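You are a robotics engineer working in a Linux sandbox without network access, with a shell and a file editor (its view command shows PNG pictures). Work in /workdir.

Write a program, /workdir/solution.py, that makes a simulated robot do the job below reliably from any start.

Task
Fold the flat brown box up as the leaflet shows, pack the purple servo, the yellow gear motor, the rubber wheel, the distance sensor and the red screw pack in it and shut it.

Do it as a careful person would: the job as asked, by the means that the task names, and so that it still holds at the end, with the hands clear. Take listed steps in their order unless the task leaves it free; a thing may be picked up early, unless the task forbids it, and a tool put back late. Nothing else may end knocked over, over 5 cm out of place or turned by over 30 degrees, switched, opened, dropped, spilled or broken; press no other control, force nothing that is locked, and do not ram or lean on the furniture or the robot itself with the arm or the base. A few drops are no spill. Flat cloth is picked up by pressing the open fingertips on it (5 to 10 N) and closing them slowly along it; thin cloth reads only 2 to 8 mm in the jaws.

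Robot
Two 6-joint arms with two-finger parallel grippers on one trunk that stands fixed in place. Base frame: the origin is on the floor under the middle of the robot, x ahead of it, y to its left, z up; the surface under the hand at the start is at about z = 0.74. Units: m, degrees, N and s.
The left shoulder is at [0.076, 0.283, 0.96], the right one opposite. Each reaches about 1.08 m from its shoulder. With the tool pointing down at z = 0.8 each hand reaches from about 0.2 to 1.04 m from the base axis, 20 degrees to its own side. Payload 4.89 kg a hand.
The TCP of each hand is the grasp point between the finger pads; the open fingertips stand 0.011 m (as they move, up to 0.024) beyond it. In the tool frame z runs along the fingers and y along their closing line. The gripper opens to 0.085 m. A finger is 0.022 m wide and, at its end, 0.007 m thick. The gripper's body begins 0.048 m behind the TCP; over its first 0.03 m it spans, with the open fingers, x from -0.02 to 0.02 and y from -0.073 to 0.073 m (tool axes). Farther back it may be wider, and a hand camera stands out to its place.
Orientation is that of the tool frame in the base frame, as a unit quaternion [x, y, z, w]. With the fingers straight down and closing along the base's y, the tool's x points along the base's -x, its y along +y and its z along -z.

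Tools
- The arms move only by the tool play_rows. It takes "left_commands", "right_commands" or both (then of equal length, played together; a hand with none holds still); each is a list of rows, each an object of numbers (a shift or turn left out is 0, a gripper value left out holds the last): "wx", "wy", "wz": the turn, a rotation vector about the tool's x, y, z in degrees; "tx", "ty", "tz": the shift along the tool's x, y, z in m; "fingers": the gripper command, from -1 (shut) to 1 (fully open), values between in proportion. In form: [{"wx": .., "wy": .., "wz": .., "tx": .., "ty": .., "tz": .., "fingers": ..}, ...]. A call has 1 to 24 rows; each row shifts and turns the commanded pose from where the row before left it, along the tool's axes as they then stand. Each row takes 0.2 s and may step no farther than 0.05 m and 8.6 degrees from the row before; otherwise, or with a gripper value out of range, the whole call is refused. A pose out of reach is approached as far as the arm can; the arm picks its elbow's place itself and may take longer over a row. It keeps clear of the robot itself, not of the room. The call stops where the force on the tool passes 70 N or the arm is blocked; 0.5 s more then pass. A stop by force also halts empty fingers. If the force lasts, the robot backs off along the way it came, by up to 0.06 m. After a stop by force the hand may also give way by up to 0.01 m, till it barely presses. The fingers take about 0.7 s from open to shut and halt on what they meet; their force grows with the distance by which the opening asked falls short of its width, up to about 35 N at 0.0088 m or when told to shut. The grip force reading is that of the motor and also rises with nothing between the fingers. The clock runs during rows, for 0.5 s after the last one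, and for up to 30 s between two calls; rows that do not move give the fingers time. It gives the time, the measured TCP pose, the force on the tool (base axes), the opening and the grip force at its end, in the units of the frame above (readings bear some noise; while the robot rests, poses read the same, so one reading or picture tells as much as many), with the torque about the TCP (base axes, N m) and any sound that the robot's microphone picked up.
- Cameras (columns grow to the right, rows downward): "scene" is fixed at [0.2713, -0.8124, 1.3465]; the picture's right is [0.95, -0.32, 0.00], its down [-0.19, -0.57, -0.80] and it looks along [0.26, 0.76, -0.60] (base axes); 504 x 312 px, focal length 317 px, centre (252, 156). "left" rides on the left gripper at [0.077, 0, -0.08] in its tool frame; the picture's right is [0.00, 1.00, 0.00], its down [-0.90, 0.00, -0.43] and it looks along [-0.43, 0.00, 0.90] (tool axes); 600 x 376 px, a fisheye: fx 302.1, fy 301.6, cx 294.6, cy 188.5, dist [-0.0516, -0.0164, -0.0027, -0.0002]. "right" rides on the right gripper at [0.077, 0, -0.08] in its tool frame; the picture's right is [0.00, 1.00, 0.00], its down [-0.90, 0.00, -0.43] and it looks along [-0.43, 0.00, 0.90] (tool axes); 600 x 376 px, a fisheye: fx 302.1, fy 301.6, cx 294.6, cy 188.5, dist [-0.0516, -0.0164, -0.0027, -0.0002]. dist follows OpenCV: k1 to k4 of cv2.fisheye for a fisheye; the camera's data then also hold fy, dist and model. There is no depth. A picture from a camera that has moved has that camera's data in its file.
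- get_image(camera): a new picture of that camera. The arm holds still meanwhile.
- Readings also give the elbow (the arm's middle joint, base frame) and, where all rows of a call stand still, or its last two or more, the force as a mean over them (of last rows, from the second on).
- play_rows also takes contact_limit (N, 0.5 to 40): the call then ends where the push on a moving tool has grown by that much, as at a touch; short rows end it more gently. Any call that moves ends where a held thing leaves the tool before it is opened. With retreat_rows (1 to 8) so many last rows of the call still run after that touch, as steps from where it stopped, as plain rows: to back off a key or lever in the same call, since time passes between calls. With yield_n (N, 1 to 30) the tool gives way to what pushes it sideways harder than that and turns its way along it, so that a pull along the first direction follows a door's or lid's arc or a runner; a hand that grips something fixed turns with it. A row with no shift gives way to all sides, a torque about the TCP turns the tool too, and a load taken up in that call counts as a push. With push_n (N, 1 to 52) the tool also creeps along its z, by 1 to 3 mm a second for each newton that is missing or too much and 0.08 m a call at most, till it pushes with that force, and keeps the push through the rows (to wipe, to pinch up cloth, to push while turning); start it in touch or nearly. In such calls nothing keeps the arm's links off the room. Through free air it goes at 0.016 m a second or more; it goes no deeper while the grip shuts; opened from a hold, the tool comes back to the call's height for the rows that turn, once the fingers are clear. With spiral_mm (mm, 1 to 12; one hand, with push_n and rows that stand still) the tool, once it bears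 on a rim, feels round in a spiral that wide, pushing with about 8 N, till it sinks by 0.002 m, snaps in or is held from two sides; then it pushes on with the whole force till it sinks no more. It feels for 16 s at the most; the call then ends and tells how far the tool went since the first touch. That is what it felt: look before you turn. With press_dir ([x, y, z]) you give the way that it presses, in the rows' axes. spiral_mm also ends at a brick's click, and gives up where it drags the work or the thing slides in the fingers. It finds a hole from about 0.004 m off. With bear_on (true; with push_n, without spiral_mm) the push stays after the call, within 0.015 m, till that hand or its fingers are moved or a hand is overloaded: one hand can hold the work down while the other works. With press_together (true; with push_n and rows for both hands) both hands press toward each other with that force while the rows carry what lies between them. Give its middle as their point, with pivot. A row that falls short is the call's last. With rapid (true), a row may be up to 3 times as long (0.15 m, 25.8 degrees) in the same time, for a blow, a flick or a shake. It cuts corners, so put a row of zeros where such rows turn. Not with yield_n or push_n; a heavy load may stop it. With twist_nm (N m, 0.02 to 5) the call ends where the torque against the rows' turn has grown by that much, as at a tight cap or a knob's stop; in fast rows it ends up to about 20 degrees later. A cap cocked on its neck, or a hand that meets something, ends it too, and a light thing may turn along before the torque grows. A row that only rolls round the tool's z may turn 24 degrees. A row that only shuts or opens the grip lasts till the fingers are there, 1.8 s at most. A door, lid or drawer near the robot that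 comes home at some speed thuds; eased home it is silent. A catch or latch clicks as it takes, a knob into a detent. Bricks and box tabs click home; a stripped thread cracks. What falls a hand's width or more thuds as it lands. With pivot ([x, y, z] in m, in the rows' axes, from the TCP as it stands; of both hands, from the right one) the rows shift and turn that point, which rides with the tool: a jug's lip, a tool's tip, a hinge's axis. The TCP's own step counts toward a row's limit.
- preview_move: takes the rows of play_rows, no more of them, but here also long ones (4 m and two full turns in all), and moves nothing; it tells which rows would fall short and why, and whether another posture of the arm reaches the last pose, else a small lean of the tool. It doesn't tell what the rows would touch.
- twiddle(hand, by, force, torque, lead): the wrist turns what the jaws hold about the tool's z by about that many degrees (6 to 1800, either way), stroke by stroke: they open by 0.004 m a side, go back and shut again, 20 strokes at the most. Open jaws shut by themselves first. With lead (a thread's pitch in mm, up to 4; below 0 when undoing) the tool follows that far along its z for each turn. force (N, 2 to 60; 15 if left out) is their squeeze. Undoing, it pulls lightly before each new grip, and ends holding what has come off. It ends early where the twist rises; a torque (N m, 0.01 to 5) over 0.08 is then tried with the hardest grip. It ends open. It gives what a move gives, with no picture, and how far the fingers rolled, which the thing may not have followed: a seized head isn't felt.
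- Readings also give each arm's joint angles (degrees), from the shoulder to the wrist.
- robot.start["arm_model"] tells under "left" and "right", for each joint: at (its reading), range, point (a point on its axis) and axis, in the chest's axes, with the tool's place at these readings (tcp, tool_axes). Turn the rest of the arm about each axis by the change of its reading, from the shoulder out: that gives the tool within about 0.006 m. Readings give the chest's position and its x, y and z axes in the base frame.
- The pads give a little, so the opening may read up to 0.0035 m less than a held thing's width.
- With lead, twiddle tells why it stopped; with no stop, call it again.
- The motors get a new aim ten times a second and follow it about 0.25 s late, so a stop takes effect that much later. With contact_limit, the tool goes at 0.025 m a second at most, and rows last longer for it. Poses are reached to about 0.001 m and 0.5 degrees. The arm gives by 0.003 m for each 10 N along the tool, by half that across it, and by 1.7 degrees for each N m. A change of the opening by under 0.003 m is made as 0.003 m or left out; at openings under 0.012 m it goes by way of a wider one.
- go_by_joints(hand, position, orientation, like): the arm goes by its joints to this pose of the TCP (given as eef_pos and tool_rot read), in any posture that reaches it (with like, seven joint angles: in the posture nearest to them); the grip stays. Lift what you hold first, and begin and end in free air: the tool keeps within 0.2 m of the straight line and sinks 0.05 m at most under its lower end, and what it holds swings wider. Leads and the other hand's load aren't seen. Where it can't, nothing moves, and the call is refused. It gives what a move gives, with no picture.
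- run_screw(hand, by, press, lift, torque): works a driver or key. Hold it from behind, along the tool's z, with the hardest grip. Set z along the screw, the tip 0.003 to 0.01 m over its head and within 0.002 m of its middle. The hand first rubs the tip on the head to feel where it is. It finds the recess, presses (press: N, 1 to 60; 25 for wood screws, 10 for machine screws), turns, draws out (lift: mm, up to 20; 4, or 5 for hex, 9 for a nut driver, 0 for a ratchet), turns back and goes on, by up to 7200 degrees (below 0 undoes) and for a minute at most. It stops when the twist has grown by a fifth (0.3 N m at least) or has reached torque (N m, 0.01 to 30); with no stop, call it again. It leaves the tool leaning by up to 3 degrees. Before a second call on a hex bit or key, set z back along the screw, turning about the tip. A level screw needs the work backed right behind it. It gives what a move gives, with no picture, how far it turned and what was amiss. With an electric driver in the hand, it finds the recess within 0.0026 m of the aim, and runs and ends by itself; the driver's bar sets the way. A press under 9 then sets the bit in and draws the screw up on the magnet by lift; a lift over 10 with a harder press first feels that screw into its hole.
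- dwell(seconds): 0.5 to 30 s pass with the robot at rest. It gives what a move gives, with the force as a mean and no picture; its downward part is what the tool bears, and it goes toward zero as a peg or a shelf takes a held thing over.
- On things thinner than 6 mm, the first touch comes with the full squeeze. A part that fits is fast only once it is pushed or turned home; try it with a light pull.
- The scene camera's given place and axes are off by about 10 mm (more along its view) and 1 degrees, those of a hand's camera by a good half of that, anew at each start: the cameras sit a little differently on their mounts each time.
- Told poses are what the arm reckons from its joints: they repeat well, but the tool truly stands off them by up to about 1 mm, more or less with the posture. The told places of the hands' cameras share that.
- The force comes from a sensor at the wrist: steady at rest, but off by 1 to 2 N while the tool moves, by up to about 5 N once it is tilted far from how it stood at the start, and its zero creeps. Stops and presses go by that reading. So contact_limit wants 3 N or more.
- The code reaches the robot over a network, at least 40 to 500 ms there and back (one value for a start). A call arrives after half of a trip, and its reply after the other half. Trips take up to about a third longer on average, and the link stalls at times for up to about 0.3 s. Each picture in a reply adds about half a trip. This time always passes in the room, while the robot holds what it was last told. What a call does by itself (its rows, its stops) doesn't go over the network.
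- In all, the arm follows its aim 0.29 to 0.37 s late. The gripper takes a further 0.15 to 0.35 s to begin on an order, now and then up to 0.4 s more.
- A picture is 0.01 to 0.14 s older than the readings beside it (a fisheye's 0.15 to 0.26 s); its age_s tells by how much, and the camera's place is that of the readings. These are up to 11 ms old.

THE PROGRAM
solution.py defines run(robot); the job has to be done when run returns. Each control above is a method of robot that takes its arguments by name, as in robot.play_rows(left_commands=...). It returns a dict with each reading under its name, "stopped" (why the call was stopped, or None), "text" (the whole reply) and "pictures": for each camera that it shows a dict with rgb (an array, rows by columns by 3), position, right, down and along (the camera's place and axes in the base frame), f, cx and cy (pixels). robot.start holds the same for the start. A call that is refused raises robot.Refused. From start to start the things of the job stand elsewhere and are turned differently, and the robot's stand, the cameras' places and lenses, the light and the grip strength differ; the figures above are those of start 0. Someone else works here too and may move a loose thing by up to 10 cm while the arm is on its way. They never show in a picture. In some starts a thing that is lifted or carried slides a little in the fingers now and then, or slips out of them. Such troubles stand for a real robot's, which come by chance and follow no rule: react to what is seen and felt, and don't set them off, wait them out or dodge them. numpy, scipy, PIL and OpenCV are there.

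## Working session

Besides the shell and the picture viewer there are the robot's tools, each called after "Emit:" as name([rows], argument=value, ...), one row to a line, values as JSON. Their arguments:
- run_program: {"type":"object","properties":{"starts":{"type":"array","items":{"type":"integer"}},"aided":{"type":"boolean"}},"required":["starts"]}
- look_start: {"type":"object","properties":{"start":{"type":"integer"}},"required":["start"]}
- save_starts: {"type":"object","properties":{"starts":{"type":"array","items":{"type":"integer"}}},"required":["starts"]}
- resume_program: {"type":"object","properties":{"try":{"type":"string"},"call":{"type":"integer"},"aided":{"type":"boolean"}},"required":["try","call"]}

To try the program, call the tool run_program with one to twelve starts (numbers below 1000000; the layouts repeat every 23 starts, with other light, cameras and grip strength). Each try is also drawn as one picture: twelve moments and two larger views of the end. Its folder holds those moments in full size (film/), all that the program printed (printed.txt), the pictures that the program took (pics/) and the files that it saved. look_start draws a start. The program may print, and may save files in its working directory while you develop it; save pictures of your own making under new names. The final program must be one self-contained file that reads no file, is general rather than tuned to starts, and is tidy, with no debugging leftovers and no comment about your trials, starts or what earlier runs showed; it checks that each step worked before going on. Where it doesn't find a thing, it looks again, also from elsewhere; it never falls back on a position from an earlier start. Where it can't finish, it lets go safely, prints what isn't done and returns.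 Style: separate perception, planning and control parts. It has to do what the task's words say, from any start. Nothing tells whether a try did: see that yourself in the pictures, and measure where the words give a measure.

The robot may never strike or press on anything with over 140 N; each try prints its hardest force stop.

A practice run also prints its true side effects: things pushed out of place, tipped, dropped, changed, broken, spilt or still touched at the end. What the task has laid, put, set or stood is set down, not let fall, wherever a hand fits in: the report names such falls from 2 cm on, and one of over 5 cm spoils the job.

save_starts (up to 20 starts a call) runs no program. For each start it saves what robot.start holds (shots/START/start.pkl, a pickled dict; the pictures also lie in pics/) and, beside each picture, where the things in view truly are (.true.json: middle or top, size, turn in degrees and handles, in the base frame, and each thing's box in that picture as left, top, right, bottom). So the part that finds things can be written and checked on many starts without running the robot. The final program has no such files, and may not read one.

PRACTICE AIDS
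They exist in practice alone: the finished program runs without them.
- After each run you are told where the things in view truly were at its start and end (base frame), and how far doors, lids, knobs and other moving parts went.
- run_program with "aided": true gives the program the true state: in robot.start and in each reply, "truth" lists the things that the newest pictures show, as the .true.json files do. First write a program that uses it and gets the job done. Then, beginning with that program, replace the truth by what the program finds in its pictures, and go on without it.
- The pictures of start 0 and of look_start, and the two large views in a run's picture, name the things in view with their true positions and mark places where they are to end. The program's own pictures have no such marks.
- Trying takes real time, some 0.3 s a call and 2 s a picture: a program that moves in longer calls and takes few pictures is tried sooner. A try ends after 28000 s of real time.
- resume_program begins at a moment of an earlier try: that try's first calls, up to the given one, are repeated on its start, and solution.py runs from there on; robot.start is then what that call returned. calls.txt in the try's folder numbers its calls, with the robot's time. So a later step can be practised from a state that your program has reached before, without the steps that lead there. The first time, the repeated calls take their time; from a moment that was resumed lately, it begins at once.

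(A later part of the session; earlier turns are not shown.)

Emit:
run_program(starts=[347,358,360,361,362,363,364,365,366,367,368,369], aided=true)

```text
start 347: the program ran to its end; ended at 1455 s after 643 calls; force stops 0; side effects: none; picture: runs/081_start347/film.png
truly, at the start (base frame, m): flat brown box middle [0.632, -0.138, 0.741], turned -123.0 degrees; purple servo middle [0.573, 0.095, 0.75], turned 143.0 degrees; flat brown box inside top [0.634, -0.139, 0.743], turned -123.0 degrees; yellow gear motor middle [0.389, -0.02, 0.749], turned 55.0 degrees; rubber wheel middle [0.444, 0.041, 0.749], turned -108.0 degrees; distance sensor middle [0.752, 0.115, 0.749], turned 61.0 degrees; red screw pack middle [0.625, 0.193, 0.749], turned -120.0 degrees; flat brown box left front ear middle [0.6, 0.018, 0.741], turned to -0.0 degrees (shut 90.0, open 0.0); flat brown box right side middle [0.57, -0.233, 0.741], turned to -0.0 degrees (shut 90.0, open 0.0); flat brown box right back ear middle [0.664, -0.295, 0.741], turned to 0.0 degrees (shut 90.0, open 0.0); flat brown box right front ear middle [0.476, -0.171, 0.741], turned to -0.0 degrees (shut 90.0, open 0.0); flat brown box back wall middle [0.727, -0.201, 0.741], turned to -0.0 degrees (shut 90.0, open 0.0); flat brown box inner wall middle [0.488, -0.043, 0.741], turned to -0.0 degrees (shut 90.0, open 0.0); flat brown box wall top middle [0.513, -0.059, 0.741], turned to -0.0 degrees (shut 90.0, open 0.0); flat brown box front wall middle [0.538, -0.076, 0.741], turned to -0.0 degrees (shut 90.0, open 0.0); flat brown box left side middle [0.694, -0.044, 0.741], turned to -0.0 degrees (shut 90.0, open 0.0)
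truly, at the end (base frame, m): flat brown box middle [0.582, -0.107, 0.741], turned -136.0 degrees; door middle [0.44, 0.793, 0.999], turned to 0.0 degrees (shut 0.0, open 100.0)
truly, parts that move: flat brown box left front ear turns from 90 (shut) to 0 (open) degrees: -0 at the start, -47.5 to 143.9 on the way, 89.6 at the end; flat brown box right side turns from 90 (shut) to 0 (open) degrees: -0 at the start, -0 to 160.1 on the way, 89.4 at the end; flat brown box right back ear turns from 90 (shut) to 0 (open) degrees: 0 at the start, -71.7 to 169.1 on the way, 89.7 at the end; flat brown box right front ear turns from 90 (shut) to 0 (open) degrees: -0 at the start, -71.7 to 148 on the way, 89.6 at the end; flat brown box back wall turns from 90 (shut) to 0 (open) degrees: -0 at the start, -0.2 to 90.5 on the way, 90.2 at the end; flat brown box inner wall turns from 90 (shut) to 0 (open) degrees: -0 at the start, -0 to 106.2 on the way, 95.1 at the end; flat brown box wall top turns from 90 (shut) to 0 (open) degrees: -0 at the start, -0 to 129.4 on the way, 84.1 at the end; flat brown box front wall turns from 90 (shut) to 0 (open) degrees: -0 at the start, -0 to 89.8 on the way, 89.5 at the end
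#353 slip
#449 drag left 0,0,-10
#632 box moved 18 e1.7,-0.3,0.1
The box is folded, packed and shut.
calls 643 sim 1455s real 1337s cpu 60s

start 358: the program ran to its end; ended at 1334 s after 722 calls; force stops 0; side effects: none; picture: runs/081_start358/film.png
truly, at the start (base frame, m): flat brown box middle [0.47, -0.079, 0.741], turned 175.0 degrees; purple servo middle [0.475, 0.191, 0.75], turned 64.0 degrees; flat brown box inside top [0.47, -0.081, 0.743], turned 175.0 degrees; yellow gear motor middle [0.332, 0.11, 0.749], turned -148.0 degrees; rubber wheel middle [0.554, 0.172, 0.749], turned -102.0 degrees; distance sensor middle [0.689, 0.067, 0.749], turned -23.0 degrees; red screw pack middle [0.647, 0.138, 0.749], turned -177.0 degrees; box leaflet middle [0.742, -0.321, 0.873], turned -90.0 degrees; flat brown box inner wall middle [0.486, 0.093, 0.741], turned to -0.0 degrees (shut 90.0, open 0.0); flat brown box left back ear middle [0.572, -0.202, 0.741], turned to 0.0 degrees (shut 90.0, open 0.0); flat brown box wall top middle [0.483, 0.063, 0.741], turned to -0.0 degrees (shut 90.0, open 0.0); flat brown box left side middle [0.583, -0.09, 0.741], turned to -0.0 degrees (shut 90.0, open 0.0); flat brown box left lid wing middle [0.551, -0.312, 0.741], turned to 0.0 degrees (shut 90.0, open 0.0); flat brown box front wall middle [0.481, 0.034, 0.741], turned to -0.0 degrees (shut 90.0, open 0.0); flat brown box left front ear middle [0.593, 0.023, 0.741], turned to -0.0 degrees (shut 90.0, open 0.0); flat brown box back wall middle [0.46, -0.192, 0.741], turned to -0.0 degrees (shut 90.0, open 0.0)
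truly, at the end (base frame, m): flat brown box inside top [0.448, -0.055, 0.743], turned -180.0 degrees
truly, parts that move: flat brown box inner wall turns from 90 (shut) to 0 (open) degrees: -0 at the start, -0.9 to 107.8 on the way, 96.9 at the end; flat brown box left back ear turns from 90 (shut) to 0 (open) degrees: 0 at the start, -39.8 to 168.7 on the way, 90 at the end; flat brown box wall top turns from 90 (shut) to 0 (open) degrees: -0 at the start, -0 to 126.9 on the way, 82.2 at the end; flat brown box left side turns from 90 (shut) to 0 (open) degrees: -0 at the start, -0 to 151.2 on the way, 89.4 at the end; flat brown box left lid wing turns from 90 (shut) to 0 (open) degrees: 0 at the start, 0 to 172 on the way, 90.3 at the end; flat brown box front wall turns from 90 (shut) to 0 (open) degrees: -0 at the start, -0 to 90.3 on the way, 89.5 at the end; flat brown box left front ear turns from 90 (shut) to 0 (open) degrees: -0 at the start, -39.9 to 142.1 on the way, 89.6 at the end; flat brown box back wall turns from 90 (shut) to 0 (open) degrees: -0 at the start, -0.2 to 90.5 on the way, 90.3 at the end
#35 box moved 2 e4.0,5.0,0.0
#282 slip
#288 slip
#410 slip
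#711 box moved 22 e0.8,-2.1,0.0
The box is folded, packed and shut.
calls 722 sim 1334s real 1370s cpu 84s

start 360: the program ran to its end; ended at 1410 s after 722 calls; force stops 0; side effects: none; picture: runs/081_start360/film.png
truly, at the start (base frame, m): flat brown box middle [0.4, -0.164, 0.741], turned -179.0 degrees; purple servo middle [0.257, 0.113, 0.75], turned -67.0 degrees; flat brown box inside top [0.4, -0.166, 0.743], turned -179.0 degrees; yellow gear motor middle [0.647, 0.106, 0.749], turned 78.0 degrees; rubber wheel middle [0.453, 0.15, 0.749], turned -132.0 degrees; distance sensor middle [0.577, 0.147, 0.749], turned -40.0 degrees; red screw pack middle [0.64, -0.045, 0.749], turned 106.0 degrees; door lever middle [0.922, 0.411, 1.021], turned to -0.0 degrees (shut 0.0, open 40.0); flat brown box left back ear middle [0.515, -0.275, 0.741], turned to 0.0 degrees (shut 90.0, open 0.0); box leaflet middle [0.724, -0.359, 0.873], turned -77.0 degrees; flat brown box left side middle [0.514, -0.163, 0.741], turned to -0.0 degrees (shut 90.0, open 0.0); flat brown box left lid wing middle [0.506, -0.388, 0.741], turned to 0.0 degrees (shut 90.0, open 0.0); flat brown box back wall middle [0.402, -0.278, 0.741], turned to -0.0 degrees (shut 90.0, open 0.0); flat brown box lid middle [0.404, -0.386, 0.741], turned to 0.0 degrees (shut 90.0, open 0.0); flat brown box left front ear middle [0.512, -0.05, 0.741], turned to -0.0 degrees (shut 90.0, open 0.0); flat brown box right back ear middle [0.289, -0.279, 0.741], turned to 0.0 degrees (shut 90.0, open 0.0)
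truly, at the end (base frame, m): 
truly, parts that move: door lever turns from 0 (shut) to 40 (open) degrees: -0 at the start, -0 to -0 on the way, -0 at the end; flat brown box left back ear turns from 90 (shut) to 0 (open) degrees: 0 at the start, -59 to 172 on the way, 89.9 at the end; flat brown box left side turns from 90 (shut) to 0 (open) degrees: -0 at the start, -0 to 156.1 on the way, 89.4 at the end; flat brown box left lid wing turns from 90 (shut) to 0 (open) degrees: 0 at the start, 0 to 169.4 on the way, 88.2 at the end; flat brown box back wall turns from 90 (shut) to 0 (open) degrees: -0 at the start, -0.2 to 90.5 on the way, 90.3 at the end; flat brown box lid turns from 90 (shut) to 0 (open) degrees: 0 at the start, -0.3 to 91.5 on the way, 91.5 at the end; flat brown box left front ear turns from 90 (shut) to 0 (open) degrees: -0 at the start, -54.7 to 146.9 on the way, 89.6 at the end; flat brown box right back ear turns from 90 (shut) to 0 (open) degrees: 0 at the start, -76.6 to 168.8 on the way, 89.8 at the end
#96 slip
#277 slip
#442 slip
#472 drag left 50,40,0
#712 box moved 15 e1.4,0.9,0.3
The box is folded, packed and shut.
calls 722 sim 1410s real 1532s cpu 153s

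start 361: the program ran to its end; ended at 1389 s after 734 calls; force stops 0; side effects: none; picture: runs/081_start361/film.png
truly, at the start (base frame, m): flat brown box middle [0.444, -0.041, 0.741], turned 166.0 degrees; purple servo middle [0.425, 0.252, 0.75], turned -133.0 degrees; flat brown box inside top [0.444, -0.043, 0.743], turned 166.0 degrees; yellow gear motor middle [0.648, 0.013, 0.749], turned 12.0 degrees; rubber wheel middle [0.683, 0.082, 0.749], turned 46.0 degrees; distance sensor middle [0.77, 0.067, 0.749], turned 134.0 degrees; red screw pack middle [0.664, 0.211, 0.749], turned 32.0 degrees; flat brown box left back ear middle [0.528, -0.177, 0.741], turned to 0.0 degrees (shut 90.0, open 0.0); flat brown box left lid wing middle [0.492, -0.284, 0.741], turned to 0.0 degrees (shut 90.0, open 0.0); flat brown box back wall middle [0.418, -0.152, 0.741], turned to -0.0 degrees (shut 90.0, open 0.0); flat brown box left side middle [0.554, -0.068, 0.741], turned to -0.0 degrees (shut 90.0, open 0.0); flat brown box lid middle [0.393, -0.257, 0.741], turned to 0.0 degrees (shut 90.0, open 0.0); box leaflet middle [0.813, -0.274, 0.873], turned -96.0 degrees; flat brown box right back ear middle [0.308, -0.124, 0.741], turned to 0.0 degrees (shut 90.0, open 0.0); flat brown box left front ear middle [0.58, 0.042, 0.741], turned to -0.0 degrees (shut 90.0, open 0.0); flat brown box lid flap middle [0.368, -0.357, 0.741], turned to 0.0 degrees (shut 90.0, open 0.0)
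truly, at the end (base frame, m): 
truly, parts that move: flat brown box left back ear turns from 90 (shut) to 0 (open) degrees: 0 at the start, -39.2 to 172 on the way, 89.8 at the end; flat brown box left lid wing turns from 90 (shut) to 0 (open) degrees: 0 at the start, 0 to 172 on the way, 91.2 at the end; flat brown box back wall turns from 90 (shut) to 0 (open) degrees: -0 at the start, -0.9 to 90.5 on the way, 90.3 at the end; flat brown box left side turns from 90 (shut) to 0 (open) degrees: -0 at the start, -0 to 151 on the way, 89.4 at the end; flat brown box lid turns from 90 (shut) to 0 (open) degrees: 0 at the start, -0.3 to 91.4 on the way, 91.4 at the end; flat brown box right back ear turns from 90 (shut) to 0 (open) degrees: 0 at the start, -67.8 to 169.6 on the way, 89.9 at the end; flat brown box left front ear turns from 90 (shut) to 0 (open) degrees: -0 at the start, -39.2 to 148.7 on the way, 89.6 at the end; flat brown box lid flap turns from 90 (shut) to 0 (open) degrees: 0 at the start, 0 to 133.9 on the way, 88.8 at the end
#33 box moved 3 e6.2,-2.0,-0.0
#50 slip
#104 drag left -25,0,0
#613 TROUBLE the left hand did not arrive
#630 TROUBLE the distance sensor is not in the jaws
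#666 TROUBLE the left hand did not arrive
#724 box moved 15 e-1.1,-0.5,-0.2
The box is folded, packed and shut.
calls 734 sim 1389s real 1415s cpu 94s

start 362: the program ran to its end; ended at 1527 s after 687 calls; force stops 0; side effects: none; picture: runs/081_start362/film.png
truly, at the start (base frame, m): flat brown box middle [0.369, -0.162, 0.741], turned 167.0 degrees; purple servo middle [0.266, 0.148, 0.75], turned 18.0 degrees; flat brown box inside top [0.368, -0.164, 0.743], turned 167.0 degrees; yellow gear motor middle [0.259, 0.062, 0.749], turned 152.0 degrees; rubber wheel middle [0.687, 0.069, 0.749], turned 57.0 degrees; distance sensor middle [0.59, -0.072, 0.749], turned -54.0 degrees; red screw pack middle [0.501, 0.164, 0.749], turned -111.0 degrees; box leaflet middle [0.686, -0.358, 0.873], turned -76.0 degrees; flat brown box inner wall middle [0.409, 0.006, 0.741], turned to -0.0 degrees (shut 90.0, open 0.0); flat brown box left back ear middle [0.453, -0.298, 0.741], turned to 0.0 degrees (shut 90.0, open 0.0); flat brown box left side middle [0.479, -0.188, 0.741], turned to -0.0 degrees (shut 90.0, open 0.0); flat brown box wall top middle [0.402, -0.023, 0.741], turned to -0.0 degrees (shut 90.0, open 0.0); flat brown box left lid wing middle [0.416, -0.404, 0.741], turned to 0.0 degrees (shut 90.0, open 0.0); flat brown box left front ear middle [0.505, -0.079, 0.741], turned to -0.0 degrees (shut 90.0, open 0.0); flat brown box front wall middle [0.395, -0.052, 0.741], turned to -0.0 degrees (shut 90.0, open 0.0); flat brown box back wall middle [0.342, -0.272, 0.741], turned to -0.0 degrees (shut 90.0, open 0.0)
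truly, at the end (base frame, m): flat brown box inside top [0.442, -0.069, 0.743], turned 169.0 degrees; box leaflet middle [0.686, -0.358, 0.873], turned -76.0 degrees
truly, parts that move: flat brown box inner wall turns from 90 (shut) to 0 (open) degrees: -0 at the start, -0 to 108.5 on the way, 95.4 at the end; flat brown box left back ear turns from 90 (shut) to 0 (open) degrees: 0 at the start, -72.4 to 169.5 on the way, 89.6 at the end; flat brown box left side turns from 90 (shut) to 0 (open) degrees: -0 at the start, -0 to 160.7 on the way, 89.4 at the end; flat brown box wall top turns from 90 (shut) to 0 (open) degrees: -0 at the start, -0 to 126.3 on the way, 83.8 at the end; flat brown box left lid wing turns from 90 (shut) to 0 (open) degrees: 0 at the start, 0 to 172 on the way, 92 at the end; flat brown box left front ear turns from 90 (shut) to 0 (open) degrees: -0 at the start, -75 to 130.2 on the way, 89.6 at the end; flat brown box front wall turns from 90 (shut) to 0 (open) degrees: -0 at the start, -0.3 to 90 on the way, 89.5 at the end; flat brown box back wall turns from 90 (shut) to 0 (open) degrees: -0 at the start, -0.2 to 90.5 on the way, 89.8 at the end
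#239 523s BAD fw=7/0 wt=6/18 iw=0/1 e0.0,0.5,-0.1
#430 drag left 80,80,0
#676 box moved 17 e0.4,0.5,-0.0
The box is folded, packed and shut.
calls 687 sim 1526s real 1497s cpu 131s

start 363: the program ran to its end; ended at 1494 s after 712 calls; force stops 0; side effects: none; picture: runs/081_start363/film.png
truly, at the start (base frame, m): flat brown box middle [0.651, -0.154, 0.741], turned -103.0 degrees; purple servo middle [0.424, 0.001, 0.75], turned 129.0 degrees; flat brown box inside top [0.653, -0.155, 0.743], turned -103.0 degrees; yellow gear motor middle [0.506, 0.108, 0.749], turned -153.0 degrees; rubber wheel middle [0.387, -0.052, 0.749], turned -146.0 degrees; distance sensor middle [0.634, 0.138, 0.749], turned -124.0 degrees; red screw pack middle [0.571, 0.218, 0.749], turned 144.0 degrees; flat brown box right side middle [0.626, -0.265, 0.741], turned to -0.0 degrees (shut 90.0, open 0.0); flat brown box right back ear middle [0.735, -0.29, 0.741], turned to 0.0 degrees (shut 90.0, open 0.0); flat brown box right front ear middle [0.516, -0.239, 0.741], turned to -0.0 degrees (shut 90.0, open 0.0); flat brown box back wall middle [0.762, -0.18, 0.741], turned to -0.0 degrees (shut 90.0, open 0.0); flat brown box right lid wing middle [0.847, -0.305, 0.741], turned to 0.0 degrees (shut 90.0, open 0.0); flat brown box front wall middle [0.541, -0.129, 0.741], turned to -0.0 degrees (shut 90.0, open 0.0); flat brown box lid middle [0.867, -0.205, 0.741], turned to 0.0 degrees (shut 90.0, open 0.0); flat brown box wall top middle [0.512, -0.122, 0.741], turned to -0.0 degrees (shut 90.0, open 0.0); flat brown box left front ear middle [0.568, -0.019, 0.741], turned to -0.0 degrees (shut 90.0, open 0.0)
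truly, at the end (base frame, m): flat brown box inside top [0.542, -0.064, 0.743], turned -137.0 degrees; door lever middle [0.644, 0.66, 1.021], turned to -0.0 degrees (shut 0.0, open 40.0); door middle [0.44, 0.864, 0.999], turned to 0.0 degrees (shut 0.0, open 100.0)
truly, parts that move: flat brown box right side turns from 90 (shut) to 0 (open) degrees: -0 at the start, -0 to 154.9 on the way, 89.4 at the end; flat brown box right back ear turns from 90 (shut) to 0 (open) degrees: 0 at the start, -53.5 to 172 on the way, 90.1 at the end; flat brown box right front ear turns from 90 (shut) to 0 (open) degrees: -0 at the start, -53.5 to 142.4 on the way, 89.6 at the end; flat brown box back wall turns from 90 (shut) to 0 (open) degrees: -0 at the start, -0.2 to 90.5 on the way, 90.1 at the end; flat brown box right lid wing turns from 90 (shut) to 0 (open) degrees: 0 at the start, 0 to 172 on the way, 91.3 at the end; flat brown box front wall turns from 90 (shut) to 0 (open) degrees: -0 at the start, -0 to 90.4 on the way, 89.5 at the end; flat brown box lid turns from 90 (shut) to 0 (open) degrees: 0 at the start, -0.3 to 91.7 on the way, 91.7 at the end; flat brown box wall top turns from 90 (shut) to 0 (open) degrees: -0 at the start, -0 to 126.7 on the way, 83.8 at the end
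#52 slip
#102 slip
#387 drag left 0,40,0
#480 box moved 3 e2.4,3.3,-0.8
#496 drag left 17,39,-19
#534 drag left 25,-0,-10
#701 box moved 17 e3.0,-0.7,0.4
The box is folded, packed and shut.
calls 712 sim 1494s real 1358s cpu 74s

start 364: the program ran to its end; ended at 1503 s after 694 calls; force stops 0; side effects: none; picture: runs/081_start364/film.png
truly, at the start (base frame, m): flat brown box middle [0.395, -0.163, 0.741], turned 166.0 degrees; purple servo middle [0.494, 0.146, 0.75], turned 19.0 degrees; flat brown box inside top [0.395, -0.164, 0.743], turned 166.0 degrees; yellow gear motor middle [0.368, 0.157, 0.749], turned -20.0 degrees; rubber wheel middle [0.646, 0.122, 0.749], turned -114.0 degrees; distance sensor middle [0.566, 0.162, 0.749], turned 142.0 degrees; red screw pack middle [0.5, 0.071, 0.749], turned -171.0 degrees; box leaflet middle [0.637, -0.346, 0.873], turned -95.0 degrees; flat brown box left side middle [0.505, -0.189, 0.741], turned to -0.0 degrees (shut 90.0, open 0.0); flat brown box left front ear middle [0.532, -0.08, 0.741], turned to -0.0 degrees (shut 90.0, open 0.0); flat brown box left back ear middle [0.479, -0.299, 0.741], turned to 0.0 degrees (shut 90.0, open 0.0); door lever middle [0.922, 0.411, 1.021], turned to -0.0 degrees (shut 0.0, open 40.0); flat brown box front wall middle [0.422, -0.053, 0.741], turned to -0.0 degrees (shut 90.0, open 0.0); flat brown box wall top middle [0.429, -0.024, 0.741], turned to -0.0 degrees (shut 90.0, open 0.0); flat brown box back wall middle [0.369, -0.273, 0.741], turned to -0.0 degrees (shut 90.0, open 0.0); flat brown box inner wall middle [0.436, 0.005, 0.741], turned to -0.0 degrees (shut 90.0, open 0.0)
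truly, at the end (base frame, m): flat brown box middle [0.454, -0.032, 0.741], turned 177.0 degrees; purple servo middle [0.493, -0.071, 0.753], turned 86.0 degrees; flat brown box inside top [0.454, -0.033, 0.743], turned 177.0 degrees; yellow gear motor middle [0.505, -0.001, 0.752], turned 86.0 degrees; rubber wheel middle [0.421, -0.065, 0.752], turned -93.0 degrees; distance sensor middle [0.456, -0.013, 0.752], turned 87.0 degrees; red screw pack middle [0.414, 0.014, 0.752], turned 177.0 degrees; flat brown box lid flap middle [0.446, -0.198, 0.95], turned to 48.1 degrees (shut 90.0, open 0.0); box leaflet middle [0.637, -0.346, 0.873], turned -95.0 degrees; flat brown box lid middle [0.447, -0.183, 0.854], turned to 30.5 degrees (shut 90.0, open 0.0)
truly, parts that move: flat brown box left side turns from 90 (shut) to 0 (open) degrees: -0 at the start, -0 to 161.1 on the way, 88.9 at the end; flat brown box left front ear turns from 90 (shut) to 0 (open) degrees: -0 at the start, -76 to 145.9 on the way, 89.6 at the end; flat brown box left back ear turns from 90 (shut) to 0 (open) degrees: 0 at the start, -76 to 160 on the way, 85.2 at the end; door lever turns from 0 (shut) to 40 (open) degrees: -0 at the start, -0 to -0 on the way, -0 at the end; flat brown box front wall turns from 90 (shut) to 0 (open) degrees: -0 at the start, -0.1 to 90.2 on the way, 89.5 at the end; flat brown box wall top turns from 90 (shut) to 0 (open) degrees: -0 at the start, -0 to 118.4 on the way, 84.2 at the end; flat brown box back wall turns from 90 (shut) to 0 (open) degrees: -0 at the start, -0.2 to 86.6 on the way, 41.2 at the end; flat brown box inner wall turns from 90 (shut) to 0 (open) degrees: -0 at the start, -0 to 109.3 on the way, 94.9 at the end
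#48 slip
#98 drag left -25,0,0
#394 drag left 50,80,0
#588 TROUBLE the right hand is blocked
#601 box moved 24 e1.3,0.5,0.1
#613 TROUBLE the right hand is blocked
#626 box moved 30 e1.7,1.0,-0.1
#638 TROUBLE the right hand is blocked
#651 box moved 17 e0.5,0.8,-0.0
#666 drag left 25,0,0
#679 TROUBLE the right hand is blocked
#692 box moved 13 e0.0,0.8,-0.2
#692 TROUBLE the right hand is blocked
Not done, as the right hand is blocked: shut the lid
calls 694 sim 1503s real 1631s cpu 273s

start 365: the program ran to its end; ended at 1516 s after 750 calls; force stops 0; side effects: none; picture: runs/081_start365/film.png
truly, at the start (base frame, m): flat brown box middle [0.414, -0.138, 0.741], turned 165.0 degrees; purple servo middle [0.328, 0.112, 0.75], turned 115.0 degrees; flat brown box inside top [0.414, -0.14, 0.743], turned 165.0 degrees; yellow gear motor middle [0.633, 0.139, 0.749], turned -6.0 degrees; rubber wheel middle [0.65, 0.042, 0.749], turned 78.0 degrees; distance sensor middle [0.507, 0.106, 0.749], turned -4.0 degrees; red screw pack middle [0.431, 0.125, 0.749], turned -164.0 degrees; box leaflet middle [0.754, -0.295, 0.873], turned -80.0 degrees; door lever middle [0.972, 0.361, 1.021], turned to -0.0 degrees (shut 0.0, open 40.0); flat brown box left side middle [0.524, -0.167, 0.741], turned to -0.0 degrees (shut 90.0, open 0.0); flat brown box left back ear middle [0.495, -0.276, 0.741], turned to 0.0 degrees (shut 90.0, open 0.0); flat brown box left front ear middle [0.552, -0.058, 0.741], turned to -0.0 degrees (shut 90.0, open 0.0); flat brown box left lid wing middle [0.456, -0.382, 0.741], turned to 0.0 degrees (shut 90.0, open 0.0); flat brown box inner wall middle [0.459, 0.029, 0.741], turned to -0.0 degrees (shut 90.0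, open 0.0); flat brown box back wall middle [0.385, -0.248, 0.741], turned to -0.0 degrees (shut 90.0, open 0.0); flat brown box wall top middle [0.451, 0.0, 0.741], turned to -0.0 degrees (shut 90.0, open 0.0)
truly, at the end (base frame, m): 
truly, parts that move: door lever turns from 0 (shut) to 40 (open) degrees: -0 at the start, -0 to -0 on the way, -0 at the end; flat brown box left side turns from 90 (shut) to 0 (open) degrees: -0 at the start, -0 to 152.8 on the way, 89.2 at the end; flat brown box left back ear turns from 90 (shut) to 0 (open) degrees: 0 at the start, -45.6 to 168.9 on the way, 89.8 at the end; flat brown box left front ear turns from 90 (shut) to 0 (open) degrees: -0 at the start, -45.6 to 142 on the way, 89.6 at the end; flat brown box left lid wing turns from 90 (shut) to 0 (open) degrees: 0 at the start, 0 to 172 on the way, 90.6 at the end; flat brown box inner wall turns from 90 (shut) to 0 (open) degrees: -0 at the start, -0.8 to 106.6 on the way, 96.8 at the end; flat brown box back wall turns from 90 (shut) to 0 (open) degrees: -0 at the start, -0.2 to 90.5 on the way, 90.3 at the end; flat brown box wall top turns from 90 (shut) to 0 (open) degrees: -0 at the start, -0.7 to 124 on the way, 82.3 at the end
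#49 slip
#98 slip
#241 slip
#268 TROUBLE the left hand is blocked
#291 TROUBLE the right hand is blocked
#316 TROUBLE the left hand is blocked
#503 box moved 2 e7.2,9.8,6.9
#503 drag left 50,40,0
#537 box moved 5 e-3.5,0.9,0.8
#555 box moved 3 e-3.8,1.1,0.9
#560 box moved 1 e-4.5,1.2,1.0
#575 box moved 4 e-4.5,1.8,1.3
#740 box moved 16 e-1.8,-1.7,-0.3
The box is folded, packed and shut.
calls 750 sim 1516s real 1504s cpu 126s

start 366: the program ran to its end; ended at 1578 s after 696 calls; force stops 0; side effects: none; picture: runs/081_start366/film.png
truly, at the start (base frame, m): flat brown box middle [0.482, -0.203, 0.741], turned -173.0 degrees; purple servo middle [0.432, 0.091, 0.75], turned -166.0 degrees; flat brown box inside top [0.482, -0.204, 0.743], turned -173.0 degrees; yellow gear motor middle [0.67, 0.01, 0.749], turned -45.0 degrees; rubber wheel middle [0.608, 0.229, 0.749], turned -177.0 degrees; distance sensor middle [0.529, 0.066, 0.749], turned -101.0 degrees; red screw pack middle [0.58, 0.146, 0.749], turned 147.0 degrees; box leaflet middle [0.77, -0.306, 0.873], turned -101.0 degrees; flat brown box left back ear middle [0.607, -0.301, 0.741], turned to 0.0 degrees (shut 90.0, open 0.0); flat brown box left side middle [0.594, -0.189, 0.741], turned to -0.0 degrees (shut 90.0, open 0.0); flat brown box back wall middle [0.495, -0.315, 0.741], turned to -0.0 degrees (shut 90.0, open 0.0); flat brown box left lid wing middle [0.61, -0.413, 0.741], turned to 0.0 degrees (shut 90.0, open 0.0); flat brown box left front ear middle [0.58, -0.077, 0.741], turned to -0.0 degrees (shut 90.0, open 0.0); flat brown box lid middle [0.508, -0.422, 0.741], turned to 0.0 degrees (shut 90.0, open 0.0); flat brown box front wall middle [0.468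, -0.09, 0.741], turned to -0.0 degrees (shut 90.0, open 0.0); flat brown box right back ear middle [0.383, -0.328, 0.741], turned to 0.0 degrees (shut 90.0, open 0.0)
truly, at the end (base frame, m): 
truly, parts that move: flat brown box left back ear turns from 90 (shut) to 0 (open) degrees: 0 at the start, -36.2 to 168.4 on the way, 90 at the end; flat brown box left side turns from 90 (shut) to 0 (open) degrees: -0 at the start, -0 to 150.2 on the way, 89.4 at the end; flat brown box back wall turns from 90 (shut) to 0 (open) degrees: -0 at the start, -0.2 to 90.5 on the way, 87.6 at the end; flat brown box left lid wing turns from 90 (shut) to 0 (open) degrees: 0 at the start, 0 to 172 on the way, 90.7 at the end; flat brown box left front ear turns from 90 (shut) to 0 (open) degrees: -0 at the start, -36.3 to 110.8 on the way, 89.6 at the end; flat brown box lid turns from 90 (shut) to 0 (open) degrees: 0 at the start, -0.3 to 92 on the way, 92 at the end; flat brown box front wall turns from 90 (shut) to 0 (open) degrees: -0 at the start, -0 to 90.3 on the way, 89.5 at the end; flat brown box right back ear turns from 90 (shut) to 0 (open) degrees: 0 at the start, -78.8 to 169.3 on the way, 89.5 at the end
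#353 drag left -25,40,0
#414 drag left 25,0,0
#685 box moved 15 e0.6,0.8,0.2
The box is folded, packed and shut.
calls 696 sim 1578s real 1434s cpu 103s

start 367: the program ran to its end; ended at 1248 s after 559 calls; force stops 0; side effects: none; picture: runs/081_start367/film.png
truly, at the start (base frame, m): flat brown box middle [0.443, -0.217, 0.741], turned -159.0 degrees; purple servo middle [0.295, -0.002, 0.75], turned -138.0 degrees; flat brown box inside top [0.444, -0.218, 0.743], turned -159.0 degrees; yellow gear motor middle [0.431, 0.053, 0.749], turned 179.0 degrees; rubber wheel middle [0.675, 0.075, 0.749], turned 85.0 degrees; distance sensor middle [0.661, -0.182, 0.749], turned -77.0 degrees; red screw pack middle [0.701, -0.094, 0.749], turned 68.0 degrees; box leaflet middle [0.768, -0.496, 0.873], turned -89.0 degrees; flat brown box left lid wing middle [0.619, -0.39, 0.741], turned to 0.0 degrees (shut 90.0, open 0.0); flat brown box lid middle [0.522, -0.424, 0.741], turned to 0.0 degrees (shut 90.0, open 0.0); flat brown box left back ear middle [0.589, -0.282, 0.741], turned to 0.0 degrees (shut 90.0, open 0.0); flat brown box lid flap middle [0.559, -0.52, 0.741], turned to 0.0 degrees (shut 90.0, open 0.0); flat brown box back wall middle [0.484, -0.323, 0.741], turned to -0.0 degrees (shut 90.0, open 0.0); door lever middle [0.972, 0.311, 1.021], turned to -0.0 degrees (shut 0.0, open 40.0); flat brown box right lid wing middle [0.428, -0.463, 0.741], turned to 0.0 degrees (shut 90.0, open 0.0); flat brown box right back ear middle [0.378, -0.362, 0.741], turned to 0.0 degrees (shut 90.0, open 0.0)
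truly, at the end (base frame, m): flat brown box middle [0.387, -0.25, 0.741], turned -159.0 degrees; purple servo middle [0.295, -0.002, 0.75], turned -138.0 degrees; flat brown box inside top [0.388, -0.252, 0.743], turned -159.0 degrees; yellow gear motor middle [0.431, 0.053, 0.749], turned 179.0 degrees; rubber wheel middle [0.675, 0.075, 0.749], turned 85.0 degrees; distance sensor middle [0.661, -0.182, 0.749], turned -77.0 degrees; red screw pack middle [0.701, -0.094, 0.749], turned 68.0 degrees; flat brown box lid flap middle [0.497, -0.534, 0.809], turned to 49.7 degrees (shut 90.0, open 0.0); flat brown box right lid wing middle [0.389, -0.48, 0.786], turned to 91.2 degrees (shut 90.0, open 0.0); flat brown box lid middle [0.466, -0.453, 0.765], turned to 16.9 degrees (shut 90.0, open 0.0); flat brown box left lid wing middle [0.542, -0.42, 0.786], turned to 87.6 degrees (shut 90.0, open 0.0); flat brown box right back ear middle [0.364, -0.35, 0.768], turned to 88.2 degrees (shut 90.0, open 0.0); flat brown box back wall middle [0.428, -0.356, 0.741], turned to 0.0 degrees (shut 90.0, open 0.0); flat brown box left back ear middle [0.471, -0.308, 0.768], turned to 87.9 degrees (shut 90.0, open 0.0); flat brown box right side middle [0.306, -0.282, 0.768], turned to 89.2 degrees (shut 90.0, open 0.0)
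truly, parts that move: flat brown box left lid wing turns from 90 (shut) to 0 (open) degrees: 0 at the start, 0 to 172 on the way, 87.6 at the end; flat brown box lid turns from 90 (shut) to 0 (open) degrees: 0 at the start, -0.3 to 50.8 on the way, 16.9 at the end; flat brown box left back ear turns from 90 (shut) to 0 (open) degrees: 0 at the start, -73.3 to 168.1 on the way, 87.9 at the end; flat brown box lid flap turns from 90 (shut) to 0 (open) degrees: 0 at the start, 0 to 96.7 on the way, 49.7 at the end; flat brown box back wall turns from 90 (shut) to 0 (open) degrees: -0 at the start, -0.2 to 13.2 on the way, 0 at the end; door lever turns from 0 (shut) to 40 (open) degrees: -0 at the start, -0 to -0 on the way, -0 at the end; flat brown box right lid wing turns from 90 (shut) to 0 (open) degrees: 0 at the start, 0 to 172 on the way, 91.2 at the end; flat brown box right back ear turns from 90 (shut) to 0 (open) degrees: 0 at the start, -45.9 to 169.2 on the way, 88.2 at the end
#13 not all: box True leaf 1 parts 4
#21 not all: box True leaf 1 parts 4
#25 not all: box True leaf 1 parts 4
#63 slip
#416 drag left -50,-40,0
#504 1045s BAD l=7/17 e-1.0,-1.3,-0.1
#504 TROUBLE the arms have no room for it
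#525 TROUBLE the arms have no room for it
#535 TROUBLE the arms have no room for it
#556 TROUBLE the arms have no room for it
Not done, as the arms have no room for it: fold the wings, the flap and the back wall; pack the purple servo; pack the yellow gear motor; pack the rubber wheel; pack the distance sensor; pack the red screw pack; shut the lid
calls 559 sim 1248s real 1396s cpu 219s

start 368: the program ran to its end; ended at 1403 s after 689 calls; force stops 0; side effects: none; picture: runs/081_start368/film.png
truly, at the start (base frame, m): flat brown box middle [0.423, -0.108, 0.741], turned 172.0 degrees; purple servo middle [0.495, 0.162, 0.75], turned 114.0 degrees; flat brown box inside top [0.423, -0.11, 0.743], turned 172.0 degrees; yellow gear motor middle [0.727, 0.214, 0.749], turned 131.0 degrees; rubber wheel middle [0.597, 0.21, 0.749], turned 67.0 degrees; distance sensor middle [0.707, 0.032, 0.749], turned -121.0 degrees; red screw pack middle [0.629, -0.004, 0.749], turned 67.0 degrees; flat brown box left side middle [0.535, -0.124, 0.741], turned to -0.0 degrees (shut 90.0, open 0.0); flat brown box left back ear middle [0.519, -0.235, 0.741], turned to 0.0 degrees (shut 90.0, open 0.0); flat brown box left front ear middle [0.551, -0.013, 0.741], turned to -0.0 degrees (shut 90.0, open 0.0); flat brown box back wall middle [0.407, -0.221, 0.741], turned to -0.0 degrees (shut 90.0, open 0.0); flat brown box front wall middle [0.439, 0.004, 0.741], turned to -0.0 degrees (shut 90.0, open 0.0); box leaflet middle [0.817, -0.257, 0.873], turned -87.0 degrees; flat brown box wall top middle [0.443, 0.033, 0.741], turned to -0.0 degrees (shut 90.0, open 0.0); flat brown box left lid wing middle [0.494, -0.345, 0.741], turned to 0.0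 degrees (shut 90.0, open 0.0); flat brown box inner wall middle [0.447, 0.063, 0.741], turned to -0.0 degrees (shut 90.0, open 0.0)
truly, at the end (base frame, m): flat brown box inside top [0.447, 0.034, 0.743], turned 165.0 degrees
truly, parts that move: flat brown box left side turns from 90 (shut) to 0 (open) degrees: -0 at the start, -0 to 151.9 on the way, 89.4 at the end; flat brown box left back ear turns from 90 (shut) to 0 (open) degrees: 0 at the start, -42.2 to 170.5 on the way, 89.7 at the end; flat brown box left front ear turns from 90 (shut) to 0 (open) degrees: -0 at the start, -42.2 to 143.4 on the way, 89.6 at the end; flat brown box back wall turns from 90 (shut) to 0 (open) degrees: -0 at the start, -0.2 to 90.5 on the way, 90.1 at the end; flat brown box front wall turns from 90 (shut) to 0 (open) degrees: -0 at the start, -0.2 to 90.6 on the way, 89.5 at the end; flat brown box wall top turns from 90 (shut) to 0 (open) degrees: -0 at the start, -0 to 125.6 on the way, 82.2 at the end; flat brown box left lid wing turns from 90 (shut) to 0 (open) degrees: 0 at the start, 0 to 172 on the way, 90.3 at the end; flat brown box inner wall turns from 90 (shut) to 0 (open) degrees: -0 at the start, -0 to 107.8 on the way, 97 at the end
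#52 slip
#231 453s BAD fw=6/-0 wt=7/19 iw=1/1 e1.0,-0.5,0.1
#339 TROUBLE the right hand is blocked
#386 drag left 25,120,-10
#679 box moved 20 e3.0,-0.1,0.3
The box is folded, packed and shut.
calls 689 sim 1403s real 1829s cpu 385s

start 369: the program ran to its end; ended at 953 s after 478 calls; force stops 0; side effects: none; picture: runs/081_start369/film.png
truly, at the start (base frame, m): flat brown box middle [0.432, -0.228, 0.741], turned -176.0 degrees; purple servo middle [0.319, 0.013, 0.75], turned -12.0 degrees; flat brown box inside top [0.432, -0.23, 0.743], turned -176.0 degrees; yellow gear motor middle [0.402, 0.032, 0.749], turned -97.0 degrees; rubber wheel middle [0.552, 0.039, 0.749], turned 135.0 degrees; distance sensor middle [0.652, -0.05, 0.749], turned -29.0 degrees; red screw pack middle [0.643, -0.203, 0.749], turned -178.0 degrees; flat brown box left lid wing middle [0.549, -0.446, 0.741], turned to 0.0 degrees (shut 90.0, open 0.0); flat brown box lid middle [0.446, -0.449, 0.741], turned to 0.0 degrees (shut 90.0, open 0.0); flat brown box left back ear middle [0.552, -0.333, 0.741], turned to 0.0 degrees (shut 90.0, open 0.0); flat brown box lid flap middle [0.453, -0.552, 0.741], turned to 0.0 degrees (shut 90.0, open 0.0); box leaflet middle [0.781, -0.47, 0.873], turned -84.0 degrees; flat brown box back wall middle [0.439, -0.341, 0.741], turned to -0.0 degrees (shut 90.0, open 0.0); flat brown box right lid wing middle [0.344, -0.459, 0.741], turned to 0.0 degrees (shut 90.0, open 0.0); flat brown box left side middle [0.545, -0.221, 0.741], turned to -0.0 degrees (shut 90.0, open 0.0); flat brown box right back ear middle [0.326, -0.348, 0.741], turned to 0.0 degrees (shut 90.0, open 0.0)
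truly, at the end (base frame, m): flat brown box middle [0.404, -0.179, 0.742], turned -155.0 degrees; purple servo middle [0.319, 0.013, 0.75], turned -12.0 degrees; flat brown box inside top [0.405, -0.181, 0.743], turned -155.0 degrees; yellow gear motor middle [0.402, 0.032, 0.749], turned -97.0 degrees; rubber wheel middle [0.552, 0.039, 0.749], turned 135.0 degrees; distance sensor middle [0.652, -0.05, 0.749], turned -29.0 degrees; red screw pack middle [0.643, -0.203, 0.749], turned -178.0 degrees; flat brown box right lid wing middle [0.407, -0.426, 0.742], turned to 0.0 degrees (shut 90.0, open 0.0); flat brown box lid flap middle [0.543, -0.472, 0.742], turned to 0.0 degrees (shut 90.0, open 0.0); flat brown box right back ear middle [0.372, -0.315, 0.771], turned to 26.6 degrees (shut 90.0, open 0.0); flat brown box lid middle [0.499, -0.379, 0.741], turned to 0.2 degrees (shut 90.0, open 0.0)
truly, parts that move: flat brown box left lid wing turns from 90 (shut) to 0 (open) degrees: 0 at the start, 0 to 0 on the way, 0 at the end; flat brown box lid turns from 90 (shut) to 0 (open) degrees: 0 at the start, -0.3 to 0.2 on the way, 0.2 at the end; flat brown box left back ear turns from 90 (shut) to 0 (open) degrees: 0 at the start, -34.7 to 160.9 on the way, 83.3 at the end; flat brown box lid flap turns from 90 (shut) to 0 (open) degrees: 0 at the start, 0 to 0 on the way, 0 at the end; flat brown box back wall turns from 90 (shut) to 0 (open) degrees: -0 at the start, -0.3 to 0.5 on the way, -0.2 at the end; flat brown box right lid wing turns from 90 (shut) to 0 (open) degrees: 0 at the start, 0 to 0 on the way, 0 at the end; flat brown box left side turns from 90 (shut) to 0 (open) degrees: -0 at the start, -0 to 149.8 on the way, 89.3 at the end; flat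 brown box right back ear turns from 90 (shut) to 0 (open) degrees: 0 at the start, -62.4 to 73.4 on the way, 26.6 at the end
#33 box moved 2 e4.8,-0.9,-0.1
#49 slip
#257 drag left -25,-0,0
#391 TROUBLE the right hand is blocked
#415 TROUBLE the right hand is blocked
#438 TROUBLE the right hand is blocked
#467 drag left 25,40,20
#467 TROUBLE the arms find no free way
#476 TROUBLE the arms find no free way
Not done, as the arms find no free way: fold the wings, the flap and the back wall; pack the purple servo; pack the yellow gear motor; pack the rubber wheel; pack the distance sensor; pack the red screw pack; shut the lid
calls 478 sim 953s real 1813s cpu 707s
```

```bash
cd /workdir/dev; ls src; wc -l src/*.py; ls ../runs | tail -30; cat mkf.sh mk2.sh
```

```text
s1_geometry.py
s2_arm.py
s3_perception.py
s4_strokes.py
s5_planner.py
s6_control.py
s7_job.py
  276 src/s1_geometry.py
  120 src/s2_arm.py
  475 src/s3_perception.py
  243 src/s4_strokes.py
  231 src/s5_planner.py
  162 src/s6_control.py
  376 src/s7_job.py
 1883 total
077_start343
077_start344
077_start345
077_start346
078_start336
079_start336
080_start347
080_start348
080_start349
080_start350
080_start351
080_start352
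080_start353
080_start354
080_start355
080_start356
080_start357
080_start359
081_start347
081_start358
081_start360
081_start361
081_start362
081_start363
081_start364
081_start365
081_start366
081_start367
081_start368
081_start369
cd /workdir/dev; cat src/s1*.py src/s2*.py src/s3*.py src/s4*.py src/s5*.py src/s6*.py src/s7*.py > ../solution.py; python3 -m py_compile ../solution.py
# usage: mk2.sh main.py   (dev build with recorder)
cd /workdir/dev; touch src/s3_perception.py; cat src/s1*.py src/s2*.py src/s3*.py src/s4*.py src/s5*.py src/s6*.py src/s7*.py model0.py stub.py trace.py $2 $1 > ../solution.py; python3 -m py_compile ../solution.py
```

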